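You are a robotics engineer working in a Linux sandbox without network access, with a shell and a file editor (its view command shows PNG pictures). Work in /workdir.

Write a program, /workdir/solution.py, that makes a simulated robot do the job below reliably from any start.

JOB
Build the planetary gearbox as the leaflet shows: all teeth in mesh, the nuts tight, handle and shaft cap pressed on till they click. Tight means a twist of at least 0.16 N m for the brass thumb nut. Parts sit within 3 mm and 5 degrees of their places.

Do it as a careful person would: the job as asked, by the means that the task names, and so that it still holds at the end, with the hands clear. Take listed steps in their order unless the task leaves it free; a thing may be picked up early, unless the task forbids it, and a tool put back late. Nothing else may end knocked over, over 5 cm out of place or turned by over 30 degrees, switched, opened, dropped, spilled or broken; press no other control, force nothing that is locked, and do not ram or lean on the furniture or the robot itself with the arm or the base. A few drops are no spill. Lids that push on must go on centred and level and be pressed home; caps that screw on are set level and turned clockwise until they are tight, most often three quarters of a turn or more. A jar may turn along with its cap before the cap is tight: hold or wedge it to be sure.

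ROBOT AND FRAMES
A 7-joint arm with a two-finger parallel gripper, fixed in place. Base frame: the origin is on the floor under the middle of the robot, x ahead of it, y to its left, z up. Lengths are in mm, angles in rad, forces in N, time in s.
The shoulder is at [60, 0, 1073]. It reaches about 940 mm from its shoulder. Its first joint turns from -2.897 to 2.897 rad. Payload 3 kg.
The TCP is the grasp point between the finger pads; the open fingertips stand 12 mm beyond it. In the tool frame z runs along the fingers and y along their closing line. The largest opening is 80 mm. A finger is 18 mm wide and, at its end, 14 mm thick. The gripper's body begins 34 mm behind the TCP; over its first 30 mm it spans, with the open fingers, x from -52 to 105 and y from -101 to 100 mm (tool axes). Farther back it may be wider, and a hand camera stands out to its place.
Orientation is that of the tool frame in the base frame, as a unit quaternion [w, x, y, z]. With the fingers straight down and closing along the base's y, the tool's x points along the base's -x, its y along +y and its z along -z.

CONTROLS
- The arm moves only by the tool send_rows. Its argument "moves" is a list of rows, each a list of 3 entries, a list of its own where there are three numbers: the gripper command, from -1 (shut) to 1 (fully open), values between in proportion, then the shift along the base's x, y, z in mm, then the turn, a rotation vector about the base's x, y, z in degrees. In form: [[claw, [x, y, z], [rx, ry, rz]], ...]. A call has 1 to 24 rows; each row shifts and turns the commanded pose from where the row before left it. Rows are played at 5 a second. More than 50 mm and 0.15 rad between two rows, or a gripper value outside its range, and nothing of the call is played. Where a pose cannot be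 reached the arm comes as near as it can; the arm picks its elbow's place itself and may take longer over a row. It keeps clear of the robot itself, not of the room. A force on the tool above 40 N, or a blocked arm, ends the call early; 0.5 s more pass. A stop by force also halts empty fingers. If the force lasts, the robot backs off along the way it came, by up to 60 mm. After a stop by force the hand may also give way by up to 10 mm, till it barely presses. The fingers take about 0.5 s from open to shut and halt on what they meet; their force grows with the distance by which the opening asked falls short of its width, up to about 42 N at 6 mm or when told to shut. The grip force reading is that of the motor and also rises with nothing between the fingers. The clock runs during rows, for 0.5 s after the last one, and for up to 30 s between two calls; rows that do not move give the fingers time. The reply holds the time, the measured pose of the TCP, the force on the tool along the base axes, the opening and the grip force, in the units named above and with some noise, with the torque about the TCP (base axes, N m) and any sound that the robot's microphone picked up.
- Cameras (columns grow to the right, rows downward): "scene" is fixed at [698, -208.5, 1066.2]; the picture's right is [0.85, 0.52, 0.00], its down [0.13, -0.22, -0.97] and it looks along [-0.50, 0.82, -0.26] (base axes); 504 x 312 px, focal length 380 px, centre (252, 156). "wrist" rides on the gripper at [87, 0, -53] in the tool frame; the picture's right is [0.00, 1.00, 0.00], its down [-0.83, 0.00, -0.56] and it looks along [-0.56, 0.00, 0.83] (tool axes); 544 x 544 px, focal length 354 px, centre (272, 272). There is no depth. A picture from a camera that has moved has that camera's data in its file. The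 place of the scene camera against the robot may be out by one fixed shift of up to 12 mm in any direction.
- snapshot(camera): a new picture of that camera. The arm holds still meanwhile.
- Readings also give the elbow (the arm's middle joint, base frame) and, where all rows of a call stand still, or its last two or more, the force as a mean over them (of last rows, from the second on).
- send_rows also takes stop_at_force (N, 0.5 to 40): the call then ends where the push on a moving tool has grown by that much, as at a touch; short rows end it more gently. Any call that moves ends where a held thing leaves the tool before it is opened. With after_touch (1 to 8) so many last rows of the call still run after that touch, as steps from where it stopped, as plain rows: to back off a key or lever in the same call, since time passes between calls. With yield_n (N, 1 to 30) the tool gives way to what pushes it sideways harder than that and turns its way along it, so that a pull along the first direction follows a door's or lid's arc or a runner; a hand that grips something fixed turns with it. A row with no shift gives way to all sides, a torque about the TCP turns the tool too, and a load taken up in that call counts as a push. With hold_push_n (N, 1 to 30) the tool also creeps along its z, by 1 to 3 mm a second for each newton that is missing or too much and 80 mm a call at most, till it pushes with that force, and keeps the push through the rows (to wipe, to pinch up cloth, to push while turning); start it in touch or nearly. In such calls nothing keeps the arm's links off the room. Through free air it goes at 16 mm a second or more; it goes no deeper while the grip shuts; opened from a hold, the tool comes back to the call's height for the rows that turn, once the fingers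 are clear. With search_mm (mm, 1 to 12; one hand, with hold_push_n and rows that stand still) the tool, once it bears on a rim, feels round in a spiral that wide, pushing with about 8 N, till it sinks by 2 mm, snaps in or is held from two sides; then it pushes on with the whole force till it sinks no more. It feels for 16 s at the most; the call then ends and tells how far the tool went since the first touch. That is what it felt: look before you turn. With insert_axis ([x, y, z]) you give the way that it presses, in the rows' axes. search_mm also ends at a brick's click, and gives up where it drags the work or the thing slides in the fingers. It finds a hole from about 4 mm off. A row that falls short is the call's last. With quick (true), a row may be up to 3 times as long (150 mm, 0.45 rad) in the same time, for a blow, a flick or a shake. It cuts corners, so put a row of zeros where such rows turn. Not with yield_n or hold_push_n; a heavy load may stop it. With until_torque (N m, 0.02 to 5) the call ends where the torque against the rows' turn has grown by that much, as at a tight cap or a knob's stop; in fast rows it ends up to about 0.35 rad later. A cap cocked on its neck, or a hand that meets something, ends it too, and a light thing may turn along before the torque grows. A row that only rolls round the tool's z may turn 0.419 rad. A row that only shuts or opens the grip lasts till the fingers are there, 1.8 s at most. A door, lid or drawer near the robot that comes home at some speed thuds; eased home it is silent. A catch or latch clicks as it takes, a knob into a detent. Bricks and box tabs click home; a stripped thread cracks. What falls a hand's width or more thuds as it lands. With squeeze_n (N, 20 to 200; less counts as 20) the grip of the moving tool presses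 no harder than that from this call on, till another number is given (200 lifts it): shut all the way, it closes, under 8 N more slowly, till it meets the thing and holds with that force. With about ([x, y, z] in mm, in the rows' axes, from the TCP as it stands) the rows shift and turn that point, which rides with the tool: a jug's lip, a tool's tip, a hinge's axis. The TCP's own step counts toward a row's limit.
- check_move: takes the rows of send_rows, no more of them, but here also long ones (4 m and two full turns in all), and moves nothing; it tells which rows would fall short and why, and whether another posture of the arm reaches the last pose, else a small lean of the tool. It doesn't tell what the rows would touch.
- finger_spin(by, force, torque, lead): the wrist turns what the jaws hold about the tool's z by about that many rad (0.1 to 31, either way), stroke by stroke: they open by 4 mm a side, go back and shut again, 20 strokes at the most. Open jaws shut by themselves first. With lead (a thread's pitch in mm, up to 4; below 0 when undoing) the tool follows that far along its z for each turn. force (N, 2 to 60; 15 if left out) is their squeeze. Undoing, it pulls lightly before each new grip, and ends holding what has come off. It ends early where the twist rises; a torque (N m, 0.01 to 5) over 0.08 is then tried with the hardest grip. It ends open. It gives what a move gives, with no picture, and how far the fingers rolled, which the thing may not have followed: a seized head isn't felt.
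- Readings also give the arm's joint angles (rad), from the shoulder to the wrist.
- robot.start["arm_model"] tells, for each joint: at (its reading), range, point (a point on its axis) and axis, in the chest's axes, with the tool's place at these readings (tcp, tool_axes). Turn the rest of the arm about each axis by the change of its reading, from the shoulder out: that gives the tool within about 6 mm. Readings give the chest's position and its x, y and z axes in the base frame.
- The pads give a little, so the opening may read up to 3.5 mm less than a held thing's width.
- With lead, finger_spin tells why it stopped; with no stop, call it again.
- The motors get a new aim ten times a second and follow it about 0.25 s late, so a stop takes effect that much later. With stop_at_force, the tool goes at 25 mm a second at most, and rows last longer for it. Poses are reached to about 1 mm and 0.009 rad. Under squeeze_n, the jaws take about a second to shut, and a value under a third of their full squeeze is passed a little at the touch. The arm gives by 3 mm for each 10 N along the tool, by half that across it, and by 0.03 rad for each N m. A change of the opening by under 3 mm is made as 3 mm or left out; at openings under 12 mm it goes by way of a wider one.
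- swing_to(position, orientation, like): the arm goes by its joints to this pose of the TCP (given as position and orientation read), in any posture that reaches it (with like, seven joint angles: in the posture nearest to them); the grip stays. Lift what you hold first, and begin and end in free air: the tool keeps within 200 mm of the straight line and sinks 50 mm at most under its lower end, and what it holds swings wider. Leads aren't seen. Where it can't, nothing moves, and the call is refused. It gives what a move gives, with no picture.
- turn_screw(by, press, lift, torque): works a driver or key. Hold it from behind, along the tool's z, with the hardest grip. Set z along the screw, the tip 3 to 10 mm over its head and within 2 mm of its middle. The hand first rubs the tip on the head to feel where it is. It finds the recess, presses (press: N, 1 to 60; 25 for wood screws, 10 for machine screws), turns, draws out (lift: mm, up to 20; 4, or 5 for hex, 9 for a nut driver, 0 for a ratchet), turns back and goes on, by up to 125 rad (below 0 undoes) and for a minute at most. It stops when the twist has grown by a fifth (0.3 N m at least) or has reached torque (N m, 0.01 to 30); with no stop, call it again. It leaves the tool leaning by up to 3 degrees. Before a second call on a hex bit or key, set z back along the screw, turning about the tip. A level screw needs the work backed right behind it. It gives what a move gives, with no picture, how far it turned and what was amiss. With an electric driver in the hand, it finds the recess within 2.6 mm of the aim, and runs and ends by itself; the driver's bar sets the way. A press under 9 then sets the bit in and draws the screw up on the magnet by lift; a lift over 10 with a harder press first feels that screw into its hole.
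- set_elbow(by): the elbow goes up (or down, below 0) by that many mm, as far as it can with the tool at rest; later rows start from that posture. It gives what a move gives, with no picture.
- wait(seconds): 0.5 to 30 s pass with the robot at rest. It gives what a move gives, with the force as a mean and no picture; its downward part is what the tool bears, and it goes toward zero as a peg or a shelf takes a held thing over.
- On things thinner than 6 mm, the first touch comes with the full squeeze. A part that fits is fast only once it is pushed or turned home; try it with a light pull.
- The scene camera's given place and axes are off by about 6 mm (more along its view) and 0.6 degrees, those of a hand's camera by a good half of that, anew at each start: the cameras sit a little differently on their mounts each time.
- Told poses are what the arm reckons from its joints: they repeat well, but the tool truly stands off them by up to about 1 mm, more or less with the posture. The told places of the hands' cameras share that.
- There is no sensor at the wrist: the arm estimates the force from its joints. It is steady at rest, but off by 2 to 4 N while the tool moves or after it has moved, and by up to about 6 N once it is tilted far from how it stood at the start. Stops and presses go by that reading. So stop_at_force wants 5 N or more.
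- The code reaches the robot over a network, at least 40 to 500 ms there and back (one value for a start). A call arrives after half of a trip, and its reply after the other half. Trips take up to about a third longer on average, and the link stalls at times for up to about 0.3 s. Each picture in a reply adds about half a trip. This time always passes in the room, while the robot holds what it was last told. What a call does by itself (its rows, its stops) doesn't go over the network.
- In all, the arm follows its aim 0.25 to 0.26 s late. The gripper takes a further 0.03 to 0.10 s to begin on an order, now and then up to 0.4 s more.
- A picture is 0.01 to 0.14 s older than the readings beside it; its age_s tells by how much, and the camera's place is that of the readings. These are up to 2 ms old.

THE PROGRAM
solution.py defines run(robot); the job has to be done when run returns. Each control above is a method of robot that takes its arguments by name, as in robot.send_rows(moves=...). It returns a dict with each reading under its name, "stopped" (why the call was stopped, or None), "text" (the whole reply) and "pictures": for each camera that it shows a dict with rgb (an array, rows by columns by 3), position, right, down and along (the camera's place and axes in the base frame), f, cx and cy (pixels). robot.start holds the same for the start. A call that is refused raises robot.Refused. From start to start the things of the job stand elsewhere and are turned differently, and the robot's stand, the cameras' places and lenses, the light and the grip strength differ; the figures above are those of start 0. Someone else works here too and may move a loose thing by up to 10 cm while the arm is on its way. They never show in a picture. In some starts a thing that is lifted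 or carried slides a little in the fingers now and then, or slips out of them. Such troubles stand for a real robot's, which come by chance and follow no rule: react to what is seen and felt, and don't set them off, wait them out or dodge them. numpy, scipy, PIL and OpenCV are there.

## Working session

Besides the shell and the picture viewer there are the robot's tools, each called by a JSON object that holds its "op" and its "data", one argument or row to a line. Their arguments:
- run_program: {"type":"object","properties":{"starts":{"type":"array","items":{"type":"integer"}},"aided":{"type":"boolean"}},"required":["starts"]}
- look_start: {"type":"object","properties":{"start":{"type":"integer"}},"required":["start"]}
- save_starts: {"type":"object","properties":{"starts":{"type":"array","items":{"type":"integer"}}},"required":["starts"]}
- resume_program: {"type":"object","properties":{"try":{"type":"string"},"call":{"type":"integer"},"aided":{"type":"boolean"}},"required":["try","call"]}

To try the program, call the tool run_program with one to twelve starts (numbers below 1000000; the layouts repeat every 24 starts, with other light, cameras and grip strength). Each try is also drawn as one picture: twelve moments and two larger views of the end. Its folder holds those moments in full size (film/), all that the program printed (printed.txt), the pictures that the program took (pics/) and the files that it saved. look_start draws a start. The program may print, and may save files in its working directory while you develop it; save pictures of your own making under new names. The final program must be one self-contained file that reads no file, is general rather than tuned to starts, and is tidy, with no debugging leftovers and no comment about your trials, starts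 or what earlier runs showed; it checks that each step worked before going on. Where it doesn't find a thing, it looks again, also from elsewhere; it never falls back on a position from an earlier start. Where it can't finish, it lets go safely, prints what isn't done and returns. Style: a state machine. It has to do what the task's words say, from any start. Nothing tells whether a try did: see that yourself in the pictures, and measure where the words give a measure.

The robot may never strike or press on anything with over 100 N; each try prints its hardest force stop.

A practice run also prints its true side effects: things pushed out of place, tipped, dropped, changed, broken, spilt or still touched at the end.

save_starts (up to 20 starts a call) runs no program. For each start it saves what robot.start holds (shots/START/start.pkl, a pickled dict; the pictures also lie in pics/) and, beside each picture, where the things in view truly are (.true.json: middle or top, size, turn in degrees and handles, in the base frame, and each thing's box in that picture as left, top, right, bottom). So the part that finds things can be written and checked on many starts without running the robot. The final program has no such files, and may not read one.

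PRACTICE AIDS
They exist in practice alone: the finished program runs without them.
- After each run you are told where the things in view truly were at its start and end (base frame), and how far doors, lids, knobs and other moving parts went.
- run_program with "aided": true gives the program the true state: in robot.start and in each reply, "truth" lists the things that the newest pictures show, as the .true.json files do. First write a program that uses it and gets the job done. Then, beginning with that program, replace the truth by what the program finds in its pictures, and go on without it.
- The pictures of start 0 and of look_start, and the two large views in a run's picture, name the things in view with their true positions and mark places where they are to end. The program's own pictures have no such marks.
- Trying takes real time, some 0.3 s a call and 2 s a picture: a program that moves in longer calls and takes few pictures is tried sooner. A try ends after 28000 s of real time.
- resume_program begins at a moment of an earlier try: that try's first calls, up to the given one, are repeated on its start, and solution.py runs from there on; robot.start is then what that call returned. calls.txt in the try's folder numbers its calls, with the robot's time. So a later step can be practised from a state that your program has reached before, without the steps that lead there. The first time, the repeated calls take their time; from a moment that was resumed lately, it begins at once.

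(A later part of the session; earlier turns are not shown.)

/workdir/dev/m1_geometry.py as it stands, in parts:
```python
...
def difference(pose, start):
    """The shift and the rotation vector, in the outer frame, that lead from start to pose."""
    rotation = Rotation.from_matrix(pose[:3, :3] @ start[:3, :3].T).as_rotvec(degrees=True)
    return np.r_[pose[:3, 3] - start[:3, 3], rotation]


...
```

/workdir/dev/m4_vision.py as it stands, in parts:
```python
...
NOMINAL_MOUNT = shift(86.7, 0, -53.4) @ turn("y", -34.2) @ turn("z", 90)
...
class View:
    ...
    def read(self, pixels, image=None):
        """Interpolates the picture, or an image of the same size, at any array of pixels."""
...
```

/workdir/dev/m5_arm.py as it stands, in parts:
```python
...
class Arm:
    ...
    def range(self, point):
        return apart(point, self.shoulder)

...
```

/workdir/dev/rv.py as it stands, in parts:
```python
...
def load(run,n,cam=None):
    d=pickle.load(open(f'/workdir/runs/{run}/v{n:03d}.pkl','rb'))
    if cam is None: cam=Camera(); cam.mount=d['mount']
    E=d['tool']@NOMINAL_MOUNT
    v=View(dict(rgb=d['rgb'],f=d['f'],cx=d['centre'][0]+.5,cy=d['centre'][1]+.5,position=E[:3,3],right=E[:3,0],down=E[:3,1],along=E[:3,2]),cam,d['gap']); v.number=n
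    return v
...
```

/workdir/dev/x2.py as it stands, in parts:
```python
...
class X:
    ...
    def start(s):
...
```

```bash
cd /workdir; cat dev/m1_geometry.py dev/m4_vision.py
```

```text
import itertools

import cv2
import numpy as np
from scipy import ndimage
from scipy.spatial.transform import Rotation

# ----------------------------------------------------------------------------------------------
# Geometry. Poses are 4 x 4 matrices, lengths are in mm and angles in degrees.
# ----------------------------------------------------------------------------------------------

UP = np.array([0.0, 0.0, 1.0])


def unit(v):
    v = np.asarray(v, float)
    return v / np.maximum(np.linalg.norm(v, axis=-1, keepdims=True), 1e-12)


def shift(*xyz):
    pose = np.eye(4)
    pose[:3, 3] = xyz[0] if len(xyz) == 1 else xyz
    return pose


def turn(axis, angle):
    pose = np.eye(4)
    axis = np.eye(3)["xyz".index(axis)] if isinstance(axis, str) else unit(axis)
    pose[:3, :3] = Rotation.from_rotvec(axis * angle, degrees=True).as_matrix()
    return pose


def nudge(step):
    """The pose that a shift and a rotation vector (six numbers) make."""
    pose = shift(step[:3])
    pose[:3, :3] = Rotation.from_rotvec(step[3:6], degrees=True).as_matrix()
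    return pose


def difference(pose, start):
    """The shift and the rotation vector, in the outer frame, that lead from start to pose."""
    rotation = Rotation.from_matrix(pose[:3, :3] @ start[:3, :3].T).as_rotvec(degrees=True)
    return np.r_[pose[:3, 3] - start[:3, 3], rotation]


def moved(pose, step):
    """The inverse of difference: the pose after a shift and a turn about its own origin."""
    result = nudge(np.r_[0, 0, 0, step[3:6]]) @ pose
    result[:3, 3] = pose[:3, 3] + step[:3]
    return result


def inverse(pose):
    result = np.eye(4)
    result[:3, :3] = pose[:3, :3].T
    result[:3, 3] = -pose[:3, :3].T @ pose[:3, 3]
    return result


def apply(pose, points):
    return np.asarray(points, float) @ pose[:3, :3].T + pose[:3, 3]


def polar(radius, angle, z=0.0):
    return np.array([radius * np.cos(np.radians(angle)), radius * np.sin(np.radians(angle)), z])


def bearing_of(vector):
    return float(np.degrees(np.arctan2(vector[1], vector[0])))


def yaw_of(pose):
    return bearing_of(pose[:3, 0])


def tilt_of(pose):
    return float(np.degrees(np.arccos(np.clip(pose[2, 2], -1, 1))))


def wrap(angle, period=360.0):
    return (angle + period / 2) % period - period / 2


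def apart(a, b):
    """The level distance between two poses or points."""
    a, b = (np.asarray(v)[:2, 3] if np.ndim(v) == 2 else np.asarray(v)[:2] for v in (a, b))
    return float(np.linalg.norm(a - b))


def level(pose):
    """The same pose with its z axis set upright."""
    return moved(pose, np.r_[0, 0, 0, swing(pose[:3, 2], UP)])


def swing(a, b):
    """The shortest rotation vector that takes direction a to direction b."""
    normal = np.cross(a, b)
    return unit(normal) * np.degrees(np.arctan2(np.linalg.norm(normal), np.dot(a, b)))


# ----------------------------------------------------------------------------------------------
# Vision: pictures of the hand camera, and poses fitted to the edges in them.
# ----------------------------------------------------------------------------------------------

GAMMA, DARK = 2.2, 3.4
NOMINAL_MOUNT = shift(86.7, 0, -53.4) @ turn("y", -34.2) @ turn("z", 90)


class Camera:
    """Where a camera truly sits on the tool, and the colour that the grey table has in it."""

    def __init__(self):
        self.mount = NOMINAL_MOUNT.copy()
        self.white = np.full(3, 128.0)


class View:
    """One picture of the hand camera, with the tool's pose and opening at that time."""

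    def __init__(self, picture, camera, gap):
        self.rgb = np.asarray(picture["rgb"], np.float32)
        self.light = 255 * (self.rgb / 255) ** GAMMA
        self.camera, self.gap = camera, gap
        self.focal = picture["f"]
        self.centre = np.array([picture["cx"], picture["cy"]]) - 0.5
        told = shift(picture["position"])
        told[:3, :3] = Rotation.from_matrix(np.c_[picture["right"], picture["down"], picture["along"]]).as_matrix()
        self.tool = told @ inverse(NOMINAL_MOUNT)
        self._slopes, self._colours, self._paints = None, None, {}
        self.free = self._mask_fingers()

    @property
    def eye(self):
        return self.tool @ self.camera.mount

    def pixels(self, local):
        """Projects points that are given in the camera's frame."""
        return self.centre + self.focal * local[..., :2] / np.maximum(local[..., 2:], 1.0)

    def project(self, points):
        return self.pixels(apply(inverse(self.eye), points))

    def rays(self, pixels):
        flat = (np.asarray(pixels, float) - self.centre) / self.focal
        return unit(np.c_[flat, np.ones(len(flat))] @ self.eye[:3, :3].T)

    def inside(self, pixels, margin=3):
        return np.all((pixels > margin) & (pixels < np.array(self.rgb.shape[1::-1]) - 1 - margin), -1)

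    def read(self, pixels, image=None):
        """Interpolates the picture, or an image of the same size, at any array of pixels."""
        image = self.rgb if image is None else image
        flat = np.asarray(pixels, np.float32).reshape(-1, 2)
        count = len(flat)
        flat = np.vstack([flat, np.zeros((1024 - count % 1024, 2), np.float32)]).reshape(-1, 1024, 2)
        values = cv2.remap(image, flat, None, cv2.INTER_LINEAR, borderMode=cv2.BORDER_REPLICATE)
        return values.reshape((-1,) + image.shape[2:])[:count].reshape(np.shape(pixels)[:-1] + image.shape[2:])

    def contrast(self, pixels, normal):
        """How clear a step the picture has at the pixels, along the normals, from 0 to 1."""
        if self._slopes is None:
            soft = cv2.GaussianBlur(self.rgb, (0, 0), 0.8)
            scale = 0.5 * (soft + soft.mean(2, keepdims=True)) + 25
            self._slopes = [cv2.Sobel(soft, cv2.CV_32F, dx, 1 - dx) / 8 / scale for dx in (1, 0)]
        across, down = (self.read(pixels, image) for image in self._slopes)
        wanted = np.sum((across * normal[..., :1] + down * normal[..., 1:]) ** 2, -1)
        total = np.sum(across ** 2 + down ** 2, -1)
        return wanted ** 2 / ((total + 1e-9) * (total + 0.06 ** 2))

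    def painted(self, paint):
        """How well each pixel agrees with a paint, from 0 to 255."""
        if self._colours is None:
            soft = cv2.GaussianBlur(self.rgb, (0, 0), 0.8)
            red, green, blue = np.log(soft / self.camera.white.astype(np.float32) + 0.06).transpose(2, 0, 1)
            glare = 1.0 * (soft.min(2) > 225) * (self.camera.white.max() < 200)
            self._colours = (np.degrees(np.arctan2(blue - green, red - green)), np.hypot(blue - green, red - green),
                             np.maximum(np.minimum(np.maximum(red, np.maximum(green, blue)), 0.8), glare - 9 * (glare < 1)))
        if paint not in self._paints:
            self._paints[paint] = (255 * paint(*self._colours)).astype(np.uint8)
        return self._paints[paint]

    def fingers(self):
        return [] if self.gap is None else [(FINGER, self.tool @ place) for place in finger_places(self.gap)]

    def _mask_fingers(self):
        free = np.zeros(self.rgb.shape[:2], np.uint8)
        free[2:-2, 2:-2] = 255
        for shape, pose in self.fingers():
            for outline, z0, z1, _ in shape.prisms:
                corners = np.vstack([np.c_[outline, np.full(len(outline), z)] for z in (z0, z1)])
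                cv2.fillConvexPoly(free, cv2.convexHull(self.project(apply(pose, corners)).astype(np.int32)), 0)
        return cv2.erode(free, np.ones((5, 5), np.uint8))

    def shows(self, points):
        """Tells which points are in the picture and not behind the fingers."""
        local = apply(inverse(self.eye), points)
        return (self.read(self.pixels(local), self.free) > 127) & (local[..., 2] > 20)

    def sees(self, points, bodies):
        """Tells which points (base frame) are in the picture and not hidden by any of the bodies."""
        local = apply(inverse(self.eye), points)
        seen = self.inside(self.pixels(local)) & (local[:, 2] > 20)
        for shape, pose in bodies:
            back = inverse(pose)
            seen[seen] = ~shape.hides(apply(back, points[seen]), apply(back, self.eye[:3, 3]))
        return seen


class Outline:
    """Samples of a body's edges in one view, and the steps in the picture that lie near them."""

    STEP = 0.5

    def __init__(self, view, pose, point, tangent, reach):
        self.view, self.point, self.reach = view, point, reach
        self.start = view.project(apply(pose, point))
        along = unit(view.project(apply(pose, point + 0.1 * tangent)) - self.start)
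        self.normal = along[:, ::-1] * [1, -1]
        if reach:
            self._find_steps(along)

    @classmethod
    def of(cls, view, shape, pose, others=(), reach=5.0, most=500):
        """The outline made of those edges of a shape that the view shows."""
        sight = unit(apply(inverse(pose), view.eye[:3, 3]) - shape.point)
        first, second = np.sum(shape.first * sight, 1), np.sum(shape.second * sight, 1)
        contour = first * second <= 0
        index = np.nonzero(contour | (shape.sharp & (first > 0.15) & (second > 0.15)))[0]
        index = index[view.inside(view.project(apply(pose, shape.point[index])))]
        index = index[::1 + len(index) // (3 * most)]
        outside = shape.point[index] + 0.45 * unit(shape.first[index] + shape.second[index])
        index = index[view.sees(apply(pose, outside), [(shape, pose), *others, *view.fingers()])]
        index = index[::1 + len(index) // most]
        outline = cls(view, pose, shape.point[index], shape.tangent[index], reach)
        outline.index, outline.contour = index, contour[index]
        return outline

    def _find_steps(self, along):
        offsets = np.arange(-self.reach - 3, self.reach + 3.01, self.STEP)
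        line = self.start[:, None] + self.normal[:, None] * offsets[:, None]
        profile = sum(self.view.read(line + along[:, None] * side, self.view.light) for side in (-1.2, 0, 1.2)) / 3
        slope = ndimage.gaussian_filter1d(profile, 0.8 / self.STEP, axis=1, order=1, mode="nearest") / self.STEP
        middle = np.abs(offsets) < 3.1
        scale = 0.5 * (profile[:, middle].mean(1) + profile[:, middle].mean((1, 2))[:, None]) + DARK
        strength = np.linalg.norm(slope / scale[:, None], axis=2) / GAMMA
        left, here, right = strength[:, :-2], strength[:, 1:-1], strength[:, 2:]
        peak = (here > left) & (here >= right) & (np.abs(offsets[1:-1]) <= self.reach)
        exact = offsets[1:-1] + self.STEP * 0.5 * (left - right) / np.minimum(left - 2 * here + right, -1e-9)
        best = np.argsort(-here * peak, 1)[:, :5]
        self.offset = np.take_along_axis(exact * peak, best, 1)
        self.strength = np.take_along_axis(here * peak, best, 1)

    def travel(self, pose, eye=None):
        """How far each edge sample has moved along its normal at another pose."""
        eye = self.view.eye if eye is None else eye
        return np.sum((self.view.pixels(apply(inverse(eye) @ pose, self.point)) - self.start) * self.normal, 1)

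    def match(self, travel, spread):
        """Picks a step for each sample. Gives the distances to them and how far each is trusted."""
        miss = self.offset - travel[:, None]
        merit = self.strength ** 2 / (self.strength ** 2 + 0.07 ** 2) * np.exp(-0.5 * (miss / spread) ** 2)
        pick = np.argmax(merit * self.strength ** 0.5, 1)[:, None]
        return np.take_along_axis(miss, pick, 1)[:, 0], np.take_along_axis(merit, pick, 1)[:, 0]


def adjust(outlines, travels, sigma, spreads, value=None):
    """Robust least squares over a vector whose prior is zero; travels(value) moves the outlines."""
    sigma = np.asarray(sigma, float)
    value = np.zeros(len(sigma)) if value is None else value.copy()
    now = np.concatenate(travels(value))
    slopes = np.array([(np.concatenate(travels(value + 0.01 * e)) - now) / 0.01 for e in np.eye(len(sigma))]).T
    for spread in spreads:
        matches = [outline.match(travel, spread) for outline, travel in zip(outlines, travels(value))]
        miss, trust = (np.concatenate([m[i] for m in matches]) for i in range(2))
        normal = (slopes.T * trust) @ slopes + np.diag(sigma ** -2.0)
        value += np.linalg.solve(normal, slopes.T @ (trust * miss) - value / sigma ** 2)
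    return value


def fit_bodies(bodies, sigma, views, others=(), reach=5.0, most=500):
    """Fits the vector by which bodies(vector) places shapes. Gives it, and how much of each shape's edges was found."""
    value = np.zeros(len(sigma))
    for spread in (reach / 2, (reach / 2 + 0.7) / 2.5, 0.7):
        now = bodies(value)
        pairs = [(k, Outline.of(view, *now[k], [*now[:k], *now[k + 1:], *others], max(2.5, 2 * spread), most))
                 for k in range(len(now)) for view in views]

        def travels(vector):
            placed = bodies(vector)
            return [outline.travel(placed[k][1]) for k, outline in pairs]
        value = adjust([outline for _, outline in pairs], travels, sigma, spread * np.array([1.3, 1.1, 1, 0.9]), value)
    found = np.zeros((len(now), 2))
    for (k, outline), travel in zip(pairs, travels(value)):
        found[k] += outline.match(travel, 0.8)[1].sum(), len(travel)
    return value, found[:, 0] / np.maximum(found[:, 1], 25), found[:, 1]


def fit(shape, pose, views, sigma, others=(), reach=5.0, axes=np.eye(4)):
    """Refines one pose, with sigma given in the axes named. Gives it with the share of its edges that was found."""
    def placed(step):
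        return moved(pose, np.r_[axes[:3, :3] @ step[:3], axes[:3, :3] @ step[3:]])
    step, shares, _ = fit_bodies(lambda vector: [(shape, placed(vector))], sigma, views, others, reach)
    return placed(step), float(shares[0])


def scan(shape, poses, shifts, views, others=(), most=120):
    """Scores each of the poses under each of the shifts by the contrast along its edges."""
    scores = np.zeros((len(poses), len(shifts)))
    for score, pose in zip(scores, poses):
        count = 0
        for view in views:
            outline = Outline.of(view, shape, pose, others, 0, most)
            pixels = view.project(apply(pose, outline.point) + shifts[:, None])
            score += (view.contrast(pixels, outline.normal) * view.inside(pixels)).sum(1)
            count += len(outline.point)
        score /= max(count, 20)
    return scores


def grid(reach, step):
    """Level shifts on a square grid, within a circle."""
    line = np.arange(-np.ceil(reach / step), np.ceil(reach / step) + 1) * step
    shifts = np.array([(x, y, 0) for x in line for y in line])
    return shifts[np.linalg.norm(shifts, axis=1) <= reach + step / 2]


def best_of(shape, poses, shifts, views, others=()):
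    scores = scan(shape, poses, shifts, views, others)
    i, k = np.unravel_index(np.argmax(scores), scores.shape)
    return shift(shifts[k]) @ poses[i], float(scores[i, k])


def sight_fingers(camera, views):
    """Finds roughly where the camera sits from where the fingers show in the views."""
    best = np.zeros(3)
    for reach, step in ((13, 1.0), (1, 0.25)):
        line = np.arange(-reach, reach + 0.01, step)
        shifts = best + np.array(list(itertools.product(line, line, line)))
        scores = -0.002 * np.sum(shifts ** 2, 1)
        for view in views:
            point, tangent = (values[::2] for values in finger_edges(view.gap))
            pixels = view.pixels(apply(inverse(NOMINAL_MOUNT), point - shifts[:, None]))
            normal = Outline(view, view.tool, point, tangent, 0).normal
            scores += view.contrast(pixels, normal).sum(1) / len(views)
        best = shifts[np.argmax(scores)]
    camera.mount = shift(best) @ NOMINAL_MOUNT


def calibrate(camera, views, foot):
    """Fits the camera's mount to the fingers and to the foot seen from several sides. Gives the foot's pose."""
    sigma = [5, 5, 1, 0.1, 0.1, 3] + [5, 5, 5, 0.5, 0.5, 0.5]
    start, value = foot, np.r_[np.zeros(6), difference(camera.mount, NOMINAL_MOUNT)]
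    for spread in (4, 3, 2, 1.5, 1, 0.7, 0.7):
        bodies = [Outline.of(view, FOOT, foot, (), max(3, 2 * spread)) for view in views]
        fingers = [Outline(view, view.tool, *finger_edges(view.gap), 3) for view in views]

        def travels(v):
            mount = moved(NOMINAL_MOUNT, v[6:])
            return ([o.travel(moved(start, v[:6]), o.view.tool @ mount) for o in bodies]
                    + [o.travel(o.view.tool, o.view.tool @ mount) for o in fingers])
        value = adjust(bodies + fingers, travels, sigma, [spread] * 4, value)
        foot, camera.mount = moved(start, value[:6]), moved(NOMINAL_MOUNT, value[6:])
    return foot
```

```bash
cd /workdir; cat dev/m4b_search.py dev/m4c_clutter.py; cat dev/rv.py dev/core.py
```

```text
# ----------------------------------------------------------------------------------------------
# Search: colour proposes places, a swarm of poses closes in on each, and the edges decide.
# ----------------------------------------------------------------------------------------------

def plan_view(paint, views, centre, radius, height, step=2.0):
    """A level grid of points round a centre, and how much of a paint the views show on each."""
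    line = np.arange(-radius, radius + 1, step)
    ground = np.dstack([*np.meshgrid(centre[0] + line, centre[1] + line), np.full((len(line),) * 2, height)])
    total, weight = np.zeros(ground.shape[:2]), np.full(ground.shape[:2], 1e-14)
    for view in views:
        local = apply(inverse(view.eye), ground)
        pixels = view.pixels(local)
        trust = view.read(pixels, view.free) * (local[..., 2] > 20) / np.sum(local ** 2, 2) ** 2
        total += view.read(pixels, view.painted(paint)) / 255 * trust
        weight += trust
    return ground, total / weight


def propose(kind, views, centre, radius, heights):
    """Points near a centre, at any of the heights, where a part's paint gathers; the likeliest first."""
    grounds, covers = zip(*(plan_view(kind.paint, views, centre, radius, height) for height in heights))
    responses = np.array([cv2.filter2D(cover, -1, kind.template) for cover in covers])
    best, layer = responses.max(0), responses.argmax(0)
    peaks = np.argwhere((best == ndimage.maximum_filter(best, int(kind.shape.radius / 2) * 2 + 1)) & (best > 0.05))
    return [grounds[layer[peak]][peak] for peak in sorted(map(tuple, peaks), key=lambda peak: -best[peak])]


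def colour_score(kind, poses, views):
    """For each pose: the paint on the part's faces less the paint just outside its contour."""
    rotation, origin = poses[:, :3, :3].astype(np.float32), poses[:, None, :3, 3].astype(np.float32)
    sums = np.zeros((4, len(poses)))
    for view in views:
        back = inverse(view.eye).astype(np.float32)
        turned, offset = (back[:3, :3] @ rotation).transpose(0, 2, 1), origin @ back[:3, :3].T + back[:3, 3]
        eye = -offset @ turned.transpose(0, 2, 1)
        sight = unit(eye - kind.shape.middle).astype(np.float32)[:, 0]
        facing = np.maximum(sight @ kind.outward.T, 0)
        contour = (sight @ kind.first.T) * (sight @ kind.second.T) < 0.02
        outside = kind.first + kind.second
        outside = unit(outside - (sight @ outside.T)[..., None] * sight[:, None])
        for row, points, weight in ((0, kind.skin, facing), (2, kind.rim + 2.2 * outside, contour)):
            pixels = view.pixels(points.astype(np.float32) @ turned + offset)
            weight = weight * (view.read(pixels, view.free) > 127)
            sums[row] += np.sum(view.read(pixels, view.painted(kind.paint)) * weight, 1) / 255
            sums[row + 1] += np.sum(weight, 1)
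    return sums[0] / (sums[1] + 3) - sums[2] / (sums[3] + 3)


def scatter(poses, middle, distance, angles, chance):
    """The poses, each shifted and turned about the part's middle at random."""
    count = len(poses)
    spin = Rotation.from_rotvec(chance.normal(size=(count, 3)) * angles, degrees=True)
    result = poses.copy()
    result[:, :3, :3] = spin.as_matrix() @ poses[:, :3, :3]
    result[:, :3, 3] += (poses[:, :3, :3] - result[:, :3, :3]) @ middle + chance.normal(size=(count, 3)) * distance
    return result


def swarm(kind, views, point, low, high):
    """The pose near a point, tilted from low to high, that best explains the part's paint, and its score."""
    chance, shape = np.random.default_rng(0), kind.shape
    count = 600 if kind.period or high > low else 200
    angles = np.c_[chance.uniform(0, 360, count), chance.uniform(low, high, count), chance.uniform(0, 360, count)]
    poses = np.tile(np.eye(4), (count, 1, 1))
    poses[:, :3, :3] = Rotation.from_euler("ZYZ", angles, degrees=True).as_matrix()
    poses[:, :3, 3] = point - poses[:, :3, :3] @ shape.middle + chance.normal(size=(count, 3)) * (3 + shape.radius / 20)
    for size, kept in ((4, 24), (3, 20), (2.2, 14), (1.6, 10), (1.2, 6), (0.8, 4), (0.5, 3)):
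        best = poses[np.argsort(-colour_score(kind, poses, views))[:kept]]
        angles = np.degrees(size / shape.reach) * np.array([high > low, high > low, 1])
        poses = np.vstack([best, scatter(np.repeat(best, 160 // kept, 0), shape.middle, size * 0.7, angles, chance)])
    scores = colour_score(kind, poses, views)
    return float(scores.max()), poses[np.argmax(scores)]


def nearest_views(views, point, count=3):
    """The views that show a point best."""
    views = [view for view in views if view.shows(point)]
    return sorted(views, key=lambda v: np.linalg.norm(v.eye[:3, 3] - point) * (1 + np.sum((v.project(point) / v.centre - 1) ** 4)))[:count]


def lowest(shape, pose):
    return float(apply(pose, shape.point[shape.sharp])[:, 2].min())


def sharpen(kind, pose, views, others, free):
    """Brings a rough pose onto the edges: first its place and turn, then all that is free."""
    shape = kind.shape
    shifts = (grid(2.4, 1.2)[:, None] + np.outer([-4, -2, 0, 2, 4], UP)).reshape(-1, 3)
    angles = {30: range(0, 30, 5), 60: range(0, 60, 5)}.get(kind.period, range(0, 120, 2) if shape is RING else [0])
    if len(angles) > 1:
        pose, _ = best_of(shape, [pose @ turn("z", a) for a in angles], shifts[::3], views[:2], others)
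    pose, _ = best_of(shape, [pose], shifts, views, others)
    tilt = 6 if free else 0.3
    return fit(shape, pose, views, [2, 2, 2, tilt, tilt, 6], others, 3.5)


def tidied(kind, pose):
    """The same part's pose with the needless freedom taken out: right way up, and its y axis level if it is round."""
    if kind.reversible and tilt_of(pose) > 90:
        pose = pose @ shift(2 * kind.shape.middle) @ turn("x", 180)
    if not kind.period and tilt_of(pose) > 1:
        pose = pose @ turn("z", bearing_of(pose[2, :2]))
    return pose


def recognise(kind, views, point, others, tumbled=False):
    """The best pose of a part near a point, and the share of its edges that the views show there."""
    attitudes = [(0, 0), (3, 28)]
    if kind.period <= 60:
        attitudes += [(90, 90)] + [(180, 180)] * (tumbled and not kind.reversible) + [(25, 90), (90, 170)] * tumbled
    elif tumbled:
        attitudes += [(25, 60)]
    best = 0.0, None, 0.0
    for low, high in attitudes:
        colour, pose = swarm(kind, views, point, low, high)
        if colour > 0.22:
            pose, share = sharpen(kind, pose, views, others, high > low)
            merit = share - 0.05 * (high > low) - 0.02 * (low > 0)
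            if merit > best[0] and colour_score(kind, pose[None], views)[0] > 0.15:
                best = merit, tidied(kind, pose), share
        if best[0] > 0.66 and not tumbled and kind.shape is not HANDLE or colour < 0.15 and not tumbled:
            break
    return best[1], best[2]


def hollowness(view, pose, height):
    """How much darker a part's end face is in its middle than near its rim."""
    middle, rim = (view.read(view.project(apply(pose, [polar(r, a, height) for r in radii for a in range(0, 360, 30)])))
                   for radii in ((0.8, 1.8), (5.2, 6.0)))
    return float(np.log((np.median(rim.mean(1)) + 5) / (np.median(middle.mean(1)) + 5)))


# ----------------------------------------------------------------------------------------------
# The surroundings: the leaflet and the cloth to keep clear of, the boards to put things down on.
# ----------------------------------------------------------------------------------------------

TABLE, BOARD = 740.0, 8.0


def stereo_points(views):
    """Points of anything with a pattern, from features that two views share."""
    sift, points = cv2.SIFT_create(900, contrastThreshold=0.015), [np.zeros((0, 3))]
    features = [sift.detectAndCompute(view.rgb.mean(2).astype(np.uint8), view.free) for view in views]
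    for (a, (spots_a, marks_a)), (b, (spots_b, marks_b)) in itertools.combinations(zip(views, features), 2):
        base = b.eye[:3, 3] - a.eye[:3, 3]
        if len(spots_a) < 2 or len(spots_b) < 2 or not 50 < np.linalg.norm(base) < 330:
            continue
        pairs = [m for m, n in cv2.BFMatcher().knnMatch(marks_a, marks_b, k=2) if m.distance < 0.8 * n.distance]
        if pairs:
            ray_a = a.rays([spots_a[m.queryIdx].pt for m in pairs])
            ray_b = b.rays([spots_b[m.trainIdx].pt for m in pairs])
            normal = np.cross(ray_a, ray_b)
            length = np.sum(np.cross(base, ray_b) * normal, 1) / (np.sum(normal ** 2, 1) + 1e-12)
            good = (np.abs(unit(normal) @ base) < 2) & (length > 80) & (length < 800)
            points.append(a.eye[:3, 3] + ray_a[good] * length[good, None])
    return np.vstack(points)


def leaflet_points(views, table):
    """Points on the steep printed sheet that stands on the table, if the views show one."""
    points = stereo_points(views)
    points = points[points[:, 2] > table + 15]
    chance, best = np.random.default_rng(0), points[:0]
    for _ in range(1500 if len(points) > 15 else 0):
        a, b, c = points[chance.choice(len(points), 3, replace=False)]
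        normal = np.cross(b - a, c - a)
        near = points[np.abs((points - a) @ unit(normal)) < 4]
        if np.linalg.norm(normal) > 1000 and 0.2 < abs(unit(normal)[2]) < 0.75 and len(near) > len(best):
            best = near
    if len(best) < 15:
        return points[:0]
    middle = best.mean(0)
    normal = np.linalg.svd(best - middle, full_matrices=False)[2][2]
    along = unit(np.cross(UP, normal))
    upward = np.cross(normal, along)
    left, right = np.percentile((best - middle) @ along, [1, 99])
    spare = max(50, 420 - (right - left))
    across, up = np.meshgrid(np.arange(left - spare, right + spare, 8), np.arange(0, 310, 8))
    bottom = middle + upward * (table - middle[2]) / upward[2]
    return bottom + across.reshape(-1, 1) * along + up.reshape(-1, 1) * upward


def patches(cover, smallest):
    """The connected patches of a plan view that have at least so many cells."""
    labels, count = ndimage.label(ndimage.binary_opening(cover > 0.5, iterations=2))
    return [labels == k for k in range(1, count + 1) if np.sum(labels == k) >= smallest]


class Surroundings:
    """What the survey shows of the table besides the parts."""

    def __init__(self, views, foot):
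        self.table = foot[2, 3]
        self.leaflet = leaflet_points(views, self.table)
        ground, cover = plan_view(CLOTH, views, foot[:3, 3], 660, self.table + 10, 4)
        heaps = [np.zeros((0, 3))]
        for patch in patches(cover, 420):
            height = np.minimum(25 + 8 * ndimage.distance_transform_edt(ndimage.binary_closing(patch, iterations=3)), 115)
            heaps.append((ground + height[..., None] * UP)[patch][::3])
        self.cloth = np.vstack(heaps)
        ground, cover = plan_view(wood, views, foot[:3, 3], 660, self.table + BOARD, 4)
        boards, room = np.zeros(cover.shape, np.uint8), np.zeros(cover.shape)
        for patch in patches(cover, 1200):
            corners = cv2.boxPoints(cv2.minAreaRect(np.argwhere(patch)[:, ::-1].astype(np.int32)))
            cv2.fillConvexPoly(boards, np.round(corners).astype(np.int32), 1)
            room += 4 * ndimage.distance_transform_edt(patch)
        self.boards = ground[::2, ::2][boards[::2, ::2] > 0] - 2.5 * UP
        self.spots, self.room = ground[::3, ::3][room[::3, ::3] > 20], room[::3, ::3][room[::3, ::3] > 20]
        self.points = np.vstack([self.leaflet, self.cloth, self.boards])

    def covers(self, point):
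        """Tells whether a point lies under the leaflet or the cloth."""
        tall = np.vstack([self.leaflet[self.leaflet[:, 2] > self.table + 10], self.cloth[self.cloth[:, 2] > self.table + 55]])
        return bool(np.any(np.linalg.norm(tall[:, :2] - point[:2], axis=1) < 9))
"""rv.py RUN tag... : montage of marks (e.g. 017_hover) or plain views (17)"""
exec(open('/workdir/dev/core.py').read())
def load(run,n,cam=None):
    d=pickle.load(open(f'/workdir/runs/{run}/v{n:03d}.pkl','rb'))
    if cam is None: cam=Camera(); cam.mount=d['mount']
    E=d['tool']@NOMINAL_MOUNT
    v=View(dict(rgb=d['rgb'],f=d['f'],cx=d['centre'][0]+.5,cy=d['centre'][1]+.5,position=E[:3,3],right=E[:3,0],down=E[:3,1],along=E[:3,2]),cam,d['gap']); v.number=n
    return v
def marks(run,n):
    return [(f.split('_')[-1][:-4],)+pickle.load(open(f,'rb')) for f in sorted(glob.glob(f'/workdir/runs/{run}/m{n:03d}_*.pkl'))]
def panel(run,n,size=440,half=None,dots=True):
    v=load(run,n); ms=marks(run,n); pts=[];cols=[];centre=np.array([272,272.]);h=272
    if ms:
        _,_,mount,bodies=ms[-1]; v.camera.mount=mount; bodies=[(globals()[k],p) for k,p in bodies]
        for i,(S,P) in enumerate(bodies):
            if not dots: break
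            o=Outline.of(v,S,P,bodies[:i]+bodies[i+1:],reach=3,most=260 if S.radius<30 else 500)
            if len(o.start): m,t=o.match(0*o.start[:,0],.8); pts+=list(o.start); cols+=[(0,255,0) if a>.25 else (255,0,255) for a in t]
        S,P=bodies[-1]; centre=v.project(apply(P,S.middle)); h=half or np.clip(S.radius*7+40,110,272)
        if h>=272: centre=np.array([272,272.])
    im=draw(v,np.array(pts+[[-99,-99]]),size,half=h,centre=centre,cols=cols+[(0,0,0)])
    cv2.putText(im,f'{n} '+(ms[-1][0] if ms else ''),(4,16),0,.55,(255,255,255),2); return im
if __name__=='__main__':
    run=sys.argv[1]; a=sys.argv[2:]; dots='-n' not in a; half=272 if '-w' in a else None
    ns=[int(x) for x in a if x[0]!='-']
    k=3 if len(ns) in(1,2,3,5,6,9) else 4
    mont([panel(run,n,440 if k==3 else 330,half,dots) for n in ns],min(k,len(ns)))
import glob,os
for _f in sorted(glob.glob('/workdir/dev/m[0-9]*_*.py')):
    exec(compile(open(_f).read(),_f,'exec'))
import pickle,sys
np.set_printoptions(precision=3,suppress=True,linewidth=170)
def mont(ims,n,name='/workdir/pics/a.png'):
    ims=list(ims)
    while len(ims)%n: ims.append(np.zeros_like(ims[0]))
    cv2.imwrite(name,np.vstack([np.hstack(ims[i:i+n]) for i in range(0,len(ims),n)])[:,:,::-1])
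def draw(view,pts,size=500,half=None,centre=None,gamma=0.7,cols=None,flip=True):
    pts=np.asarray(pts)
    if centre is None: centre=(pts.min(0)+pts.max(0))/2
    if half is None: half=(pts.max(0)-pts.min(0)).max()/2+10
    s=size/(2*half); M=np.array([[s,0,size/2-s*centre[0]],[0,s,size/2-s*centre[1]]])
    im=cv2.warpAffine((255*(view.rgb/255)**gamma).astype(np.uint8),M,(size,size),flags=cv2.INTER_CUBIC)
    for i,p in enumerate(pts):
        q=M@[p[0],p[1],1]; cv2.circle(im,(int(q[0]*16),int(q[1]*16)),14,(0,255,0) if cols is None else cols[i],-1,cv2.LINE_AA,4)
    return im[::-1,::-1].copy() if flip else im
```

```bash
cd /workdir; for s in 0 1 2 4 7 9 11; do echo "== $s"; tail -n 3 runs/007_start$s/log.txt | cut -c1-200; cat runs/007_start$s/printed.txt | tail -n 3; ls -la --time-style=full-iso runs/007_start$s/log.txt runs/007_start$s/solution.py | cut -c20-; done; tail -n 32 runs/007_start8/log.txt | head -n 20 | cut -c1-200; grep -E "seen|DETECT|FOOT" runs/007_start3/log.txt | cut -c1-200
```

```text
== 0
   miss [ 0.12  1.02  0.5  -0.09 -0.33 -0.01]
VIEW 16
FOOT [339.87 583.34 739.73] 42.70282042832599 mount [ 3.48  1.49  1.36 -0.14 -0.18 -0.32] [147.22 133.14 117.23]
agent  2757 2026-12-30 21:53:48.292510135 +0000 runs/007_start0/log.txt
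agent 93838 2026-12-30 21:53:04.794000534 +0000 runs/007_start0/solution.py
== 1
  seen planet [170.44 506.25 761.94] 0.6558045378546631 (array([170.42, 508.17, 748.35]), 0, np.True_)
  seen planet [ 90.44 612.25 761.94] 0.6507392657610028 (array([ 91.47, 614.89, 748.54]), 0, np.True_)
DETECT planet [(array([ 14.66, 666.31, 748.8 ]), 0), (array([170.42, 508.17, 748.35]), 0), (array([ 91.47, 614.89, 748.54]), 0)]
agent  3809 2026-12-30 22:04:02.240532574 +0000 runs/007_start1/log.txt
agent 93838 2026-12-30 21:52:52.781096860 +0000 runs/007_start1/solution.py
== 2
DETECT crank [(array([575.46, -72.39, 748.94]), 0)]
  seen bridge [691.14 -79.65 753.2 ] 0.7483869525947028 (array([689.56, -77.76, 754.85]), 0, np.True_)
DETECT bridge [(array([689.56, -77.76, 754.85]), 0)]
agent  3211 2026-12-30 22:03:41.780531826 +0000 runs/007_start2/log.txt
agent 93838 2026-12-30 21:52:52.550230094 +0000 runs/007_start2/solution.py
== 4
DETECT crank [(array([394.24, 310.73, 748.72]), 0)]
  seen bridge [658.74 323.53 751.69] 0.6565207589225629 (array([656.4 , 322.31, 752.48]), 0, np.True_)
DETECT bridge [(array([656.4 , 322.31, 752.48]), 0)]
agent  3211 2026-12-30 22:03:53.924532270 +0000 runs/007_start4/log.txt
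agent 93838 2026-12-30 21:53:05.954839075 +0000 runs/007_start4/solution.py
== 7
   miss [ 1.35  0.92  0.7  -0.1   0.05 -0.07]
VIEW 16
FOOT [419.02 595.07 739.59] 50.95345887147223 mount [ 2.16 -0.95 -0.3   0.45 -0.06 -0.  ] [152.19 148.58 135.15]
agent  2719 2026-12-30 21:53:41.192509875 +0000 runs/007_start7/log.txt
agent 93838 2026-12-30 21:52:53.468435909 +0000 runs/007_start7/solution.py
== 9
DETECT ring [(array([267.05, 830.38, 748.31]), 1)]
  seen planet [ 89.09 723.31 762.21] 0.5951214387101866 (array([ 87.77, 725.03, 748.36]), 0, np.True_)
  seen planet [115.09 809.31 762.21] 0.45520943269205033 (array([113.34, 814.94, 746.83]), 1, np.True_)
agent  3558 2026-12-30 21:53:46.560510071 +0000 runs/007_start9/log.txt
agent 93838 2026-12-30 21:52:42.617393036 +0000 runs/007_start9/solution.py
== 11
   miss [-0.82  0.19 -0.8  -0.09 -0.32  0.22]
VIEW 16
FOOT [402.32 585.49 739.54] 32.49953413720524 mount [-0.99  1.46 -3.3  -0.13 -0.07 -0.02] [122.93 121.29 112.17]
agent  2738 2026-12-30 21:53:36.824509715 +0000 runs/007_start11/log.txt
agent 93838 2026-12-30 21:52:53.585416752 +0000 runs/007_start11/solution.py
===== find_foot None 0.0
send_rows {} t3.8 p[351.3, 403.1, 959.9] F[0.6, -0.1, 0.0] T[-0.18, -0.06, 0.09] gap79.9 q7 -0.00 
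   miss [ 0.96  0.22  0.1  -0.26  0.07 -0.13]
VIEW 0
send_rows {} t9.9 p[43.4, 762.7, 960.1] F[-0.8, -1.5, 0.3] T[0.2, -0.07, 0.14] gap79.9 q7 0.02 out of reach, approached as far as the arm can: row 19 (row 19: the arm is stretched; short by 13.0 mm an
   miss [-10.39   6.83  -0.1   -0.26  -0.27   0.81]
send_rows {} t11.2 p[43.6, 761.2, 974.7] F[0.0, -1.3, -1.0] T[-0.02, -0.11, 0.12] gap79.9 q7 0.01 out of reach, approached as far as the arm can: row 3 (row 3: the arm is stretched; short by 8.0 mm an
   miss [-0.2   1.5  15.4  -0.08  0.08 -0.01]
send_rows {} t12.0 p[42.2, 761.3, 973.9] F[-0.1, -0.7, -0.9] T[-0.13, -0.19, 0.27] gap79.9 q7 0.01 out of reach, approached as far as the arm can: row 1 (row 1: the arm is stretched; short by 13.0 mm 
   miss [ -9.19   8.23 -13.9   -0.34  -0.19   0.8 ]
send_rows {} t13.2 p[41.9, 759.3, 988.8] F[-0.5, -0.8, -1.1] T[0.01, -0.26, 0.28] gap79.9 q7 0.01 out of reach, approached as far as the arm can: row 3 (row 3: the arm is stretched; short by 8.0 mm an
   miss [ 0.3   2.   15.1  -0.08 -0.08  0.01]
send_rows {} t14.1 p[41.9, 759.0, 988.4] F[-0.5, -0.8, -1.1] T[0.01, -0.23, 0.37] gap79.9 q7 0.01 out of reach, approached as far as the arm can: row 1 (row 1: the arm is stretched; short by 13.0 mm a
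   miss [ -8.89  10.53 -28.4   -0.34  -0.19   0.8 ]
send_rows {} t15.3 p[41.3, 757.7, 995.6] F[-1.6, -1.0, -0.4] T[-0.13, -0.14, 0.12] gap79.9 q7 0.00 out of reach, approached as far as the arm can: row 2 (row 2: the arm is stretched; short by 8.0 mm a
   miss [ 0.6   1.3  22.8  -0.17 -0.01 -0.08]
===== withdraw None 15.3
send_rows {} t16.1 p[41.3, 757.7, 995.6] F[-1.6, -1.1, -0.2] T[-0.12, -0.16, 0.11] gap79.9 q7 0.00 mean force: [-1.51, -1.02, -0.28]
   miss [0. 0. 0. 0. 0. 0.]
===== <lambda> None 16.1
FOOT [490.67 597.2  738.98] 23.29564906111875 mount [-2.9  -3.54  3.87  0.18  0.03  0.18] [85.5  82.69 76.  ]
  seen carrier [359.57 697.77 760.96] 0.7226560614592745 (array([362.01, 700.4 , 747.71]), 0, np.True_)
DETECT carrier [(array([362.01, 700.4 , 747.71]), 0)]
  seen crank [665.57 287.77 760.9 ] 0.6868344839508687 (array([666.77, 286.78, 747.39]), 0, np.True_)
DETECT crank [(array([666.77, 286.78, 747.39]), 0)]
  seen bridge [721.57 387.77 751.63] 0.7235389447766709 (array([717.91, 387.71, 753.73]), 0, np.True_)
DETECT bridge [(array([717.91, 387.71, 753.73]), 0)]
  seen ring [263.57 851.77 755.29] 0.6935831186784148 (array([261.86, 849.91, 747.59]), 0, np.True_)
DETECT ring [(array([261.86, 849.91, 747.59]), 0)]
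  seen planet [ 93.57 743.77 760.96] 0.5910891405357693 (array([ 91.81, 746.41, 747.83]), 0, np.True_)
  seen planet [221.57 621.77 760.96] 0.6274548187201551 (array([221.57, 623.54, 747.99]), 0, np.True_)
  seen planet [167.57 675.77 760.96] 0.6076117347639199 (array([168.72, 676.66, 747.8 ]), 0, np.True_)
  seen planet [-70.43 713.77 760.96] 0.0 False
  seen planet [ 607.57 1103.77  760.96] 0.0 False
  seen planet [ 563.57 1099.77  760.96] 0.0 False
  seen planet [ 585.57 1089.77  760.96] 0.0 False
  seen planet [613.57 295.77 760.96] 0.0 False
  seen planet [689.57 959.77 760.96] 0.0 False
DETECT planet [(array([221.57, 623.54, 747.99]), 0), (array([168.72, 676.66, 747.8 ]), 0), (array([ 91.81, 746.41, 747.83]), 0)]
  seen sun [671.57 539.77 762.98] 0.6754759115034271 (array([674.49, 542.23, 748.19]), 0, np.True_)
DETECT sun [(array([674.49, 542.23, 748.19]), 0)]
  seen collar [249.57 583.77 751.66] 0.7699306519865101 (array([248.53, 582.61, 747.61]), 0, np.True_)
DETECT collar [(array([248.53, 582.61, 747.61]), 0)]
  seen cap [585.57 297.77 754.36] 0.7786828454332205 (array([584.44, 298.11, 748.38]), 0, np.True_)
DETECT cap [(array([584.44, 298.11, 748.38]), 0)]
  seen nut [491.57 309.77 754.66] 0.6312620904028398 (array([492.5 , 308.91, 748.63]), 0, np.True_)
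  seen nut [607.57 347.77 754.66] 0.7300693784151747 (array([607.58, 347.92, 748.38]), 0, np.True_)
  seen nut [565.57 377.77 754.66] 0.7232851236910355 (array([564.34, 377.28, 748.31]), 0, np.True_)
DETECT nut [(array([607.58, 347.92, 748.38]), 0), (array([564.34, 377.28, 748.31]), 0), (array([492.5 , 308.91, 748.63]), 0)]
  seen bearing [157.57 781.77 751.12] 0.6600102046243396 (array([158.37, 779.14, 750.73]), 0, np.True_)
  seen bearing [197.57 743.77 751.12] 0.7390241358314884 (array([197.1 , 740.04, 751.3 ]), 0, np.True_)
  seen bearing [235.57 703.77 751.12] 0.6490661653626475 (array([235.91, 701.24, 751.16]), 0, np.True_)
DETECT bearing [(array([197.1 , 740.04, 751.3 ]), 0), (array([158.37, 779.14, 750.73]), 0), (array([235.91, 701.24, 751.16]), 0)]
  seen sleeve [551.57 335.77 755.32] 0.6697660028702511 (array([551.28, 334.45, 748.  ]), 0, np.True_)
  seen sleeve [591.57 459.77 755.32] 0.749836764959435 (array([590.95, 458.68, 747.57]), 0, np.True_)
  seen sleeve [497.57 393.77 755.32] 0.6908061578876443 (array([496.78, 393.36, 748.54]), 0, np.True_)
DETECT sleeve [(array([590.95, 458.68, 747.57]), 0), (array([496.78, 393.36, 748.54]), 0), (array([551.28, 334.45, 748.  ]), 0)]
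  seen handle [717.57 387.77 761.2 ] 0.6514810401818576 (array([712.83, 397.67, 753.04]), 90, np.False_)
  seen handle [615.57 245.77 761.2 ] 0.6732791937306836 (array([615.35, 245.36, 748.19]), 0, np.True_)
DETECT handle [(array([615.35, 245.36, 748.19]), 0)]
```

```bash
cd /workdir; cat > dev/t14.py <<'E'
exec(open('/workdir/dev/core.py').read())
for s in range(12):
    d=pickle.load(open(f'/workdir/shots/{s}/start.pkl','rb'))
    print(s,d['chest position'],np.round(d['arm_model']['point'][0],1),np.round(d['arm_model']['point'][1],1),d['position'],d['chest axes'][0])
print(d['arm_model']); print(d['text'])
E
python dev/t14.py; cat runs/007_start8/calls.txt | cut -c1-400; sed -n 18,30p runs/007_start8/log.txt | cut -c1-200; grep -c . runs/007_start8/log.txt
```

```text
0 [-0.0, -0.0, 1072.8] [60.  0.  0.] [60.  0.  0.] [32.5, 432.1, 1073.2] [1.0, -0.0002, 0.0]
1 [-0.0, 0.3, 1073.0] [60.  0.  0.] [60.  0.  0.] [141.9, 351.4, 1065.9] [1.0, -0.0002, 0.0]
2 [-0.1, -0.1, 1072.9] [60.  0.  0.] [60.  0.  0.] [506.6, -131.2, 1087.9] [1.0, 0.0, 0.0]
3 [-0.1, 0.0, 1072.9] [60.  0.  0.] [60.  0.  0.] [-9.5, 457.7, 1074.6] [1.0, 0.0, 0.0]
4 [-0.1, -0.0, 1073.1] [60.  0.  0.] [60.  0.  0.] [140.4, 456.2, 1069.2] [1.0, -0.0002, 0.0]
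5 [-0.0, -0.0, 1072.9] [60.  0.  0.] [60.  0.  0.] [171.1, 468.3, 1087.2] [1.0, -0.0002, 0.0]
6 [-0.0, -0.0, 1072.8] [60.  0.  0.] [60.  0.  0.] [412.4, 167.6, 1101.3] [1.0, 0.0, 0.0]
7 [0.1, 0.0, 1073.1] [60.  0.  0.] [60.  0.  0.] [168.1, 429.7, 1085.6] [1.0, -0.0002, 0.0]
8 [0.0, -0.0, 1073.0] [60.  0.  0.] [60.  0.  0.] [351.3, 395.2, 1097.4] [1.0, -0.0002, 0.0]
9 [0.1, -0.1, 1072.8] [60.  0.  0.] [60.  0.  0.] [454.3, 104.7, 1070.1] [1.0, 0.0, 0.0]
10 [-0.2, 0.0, 1072.9] [60.  0.  0.] [60.  0.  0.] [182.5, 404.5, 1024.6] [1.0, 0.0, 0.0]
11 [-0.1, -0.1, 1073.0] [60.  0.  0.] [60.  0.  0.] [388.0, 133.5, 1066.2] [1.0, -0.0002, 0.0]
{'at': [0.45117, -0.60528, -0.06004, 2.66145, -0.03857, 1.08542, 0.42045], 'range': [[-2.86234, 2.86234], [-1.72788, 1.72788], [-2.86234, 2.86234], [0.10472, 3.03687], [-2.86234, 2.86234], [-0.57596, 3.12414], [-3.64774, 2.07694]], 'point': [[60.0, 0.0, 0.0], [60.0, 0.0, 0.0], [-101.8, -78.4, 259.9], [-38.7, -53.3, 306.7], [307.8, 97.8, 200.3], [307.8, 97.8, 200.3], [388.1, 133.7, 93.2]], 'axis': [[0.0, 0.0, 1.0], [-0.436, 0.8999, 0.0], [-0.512, -0.2481, 0.8224], [-0.3908, 0.9199, 0.0342], [0.8074, 0.3604, -0.4671], [-0.4076, 0.9132, 0.0], [-0.0006, -0.0002, -1.0]], 'slides': [False, False, False, False, False, False, False], 'tcp': [388.1, 133.7, -6.8], 'tool_axes': [[-1.0, 0.0007, 0.0006], [0.0007, 1.0, -0.0003], [-0.0006, -0.0002, -1.0]]}
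clock: 0.0
position: [388.0, 133.5, 1066.2]
orientation: [0.0, 0.001, 1.0, 0.0]
force: [0.0, 0.0, 0.0]
ft_torque: [0.0, 0.0, 0.0]
finger_gap: 80.0
gripper_force: 0.1
joint angles: [0.45, -0.606, -0.059, 2.662, -0.038, 1.086, 0.421]
elbow: [-39.0, -53.0, 1380.0]
chest position: [-0.1, -0.1, 1073.0]
chest axes: [[1.0, -0.0002, 0.0], [0.0002, 1.0, 0.0], [0.0, 0.0, 1.0]]
1 3.8 s send_rows
2 3.9 s snapshot
3 9.9 s send_rows
4 11.2 s send_rows
5 12.0 s send_rows
6 13.2 s send_rows
7 14.1 s send_rows
8 15.3 s send_rows
9 16.1 s send_rows
send_rows {} t16.1 p[41.3, 757.7, 995.6] F[-1.6, -1.1, -0.2] T[-0.12, -0.16, 0.11] gap79.9 q7 0.00 mean force: [-1.51, -1.02, -0.28]
   miss [0. 0. 0. 0. 0. 0.]
===== <lambda> None 16.1
20
```

```bash
cd /workdir; cat > dev/t14.py <<'E'
exec(open('/workdir/dev/rv.py').read().split("if __name__")[0])
import json
d=pickle.load(open('/workdir/shots/8/start.pkl','rb'))
print([ (t['name'],t) for t in json.load(open(glob.glob('/workdir/shots/8/pics/*scene*.true.json')[0])) if 'foot' in str(t)][:1] if 0 else open(glob.glob('/workdir/shots/8/pics/*scene*.true.json')[0]).read()[:600])
v=load('007_start8',0)
print(difference(v.camera.mount,NOMINAL_MOUNT))
sc=d['pictures']['scene']['rgb']
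im=np.zeros((544,544+504,3),np.uint8); im[:,:544]=v.rgb[::-1,::-1]; im[:312,544:]=sc
cv2.imwrite('/workdir/pics/a.png',im[:,:,::-1])
E
python dev/t14.py
```

```text
{"time_s": 0.0, "things": [{"name": "gearbox foot", "centre": [381.0, 433.0, 783.0], "size": [176.0, 176.0, 86.0], "yaw": 120.0, "tilt": 0, "foot_top_z": [740.0, 826.0], "box": [209, 135, 282, 194]}, {"name": "thrust collar", "centre": [241.0, 516.0, 752.0], "size": [22.0, 21.0, 8.0], "yaw": -78.0, "tilt": 0, "foot_top_z": [748.0, 756.0], "box": [184, 155, 193, 162]}, {"name": "planet carrier", "centre": [283.0, 579.0, 760.0], "size": [84.0, 73.0, 24.0], "yaw": -48.0, "tilt": 0, "foot_top_z": [748.0, 772.0], "box": [193, 134, 223, 153]}, {"name": "ring gear", "centre": [203.0, 694.0, 755.0], "
[ 8.25 -5.25 -6.    0.    0.    0.  ]
```

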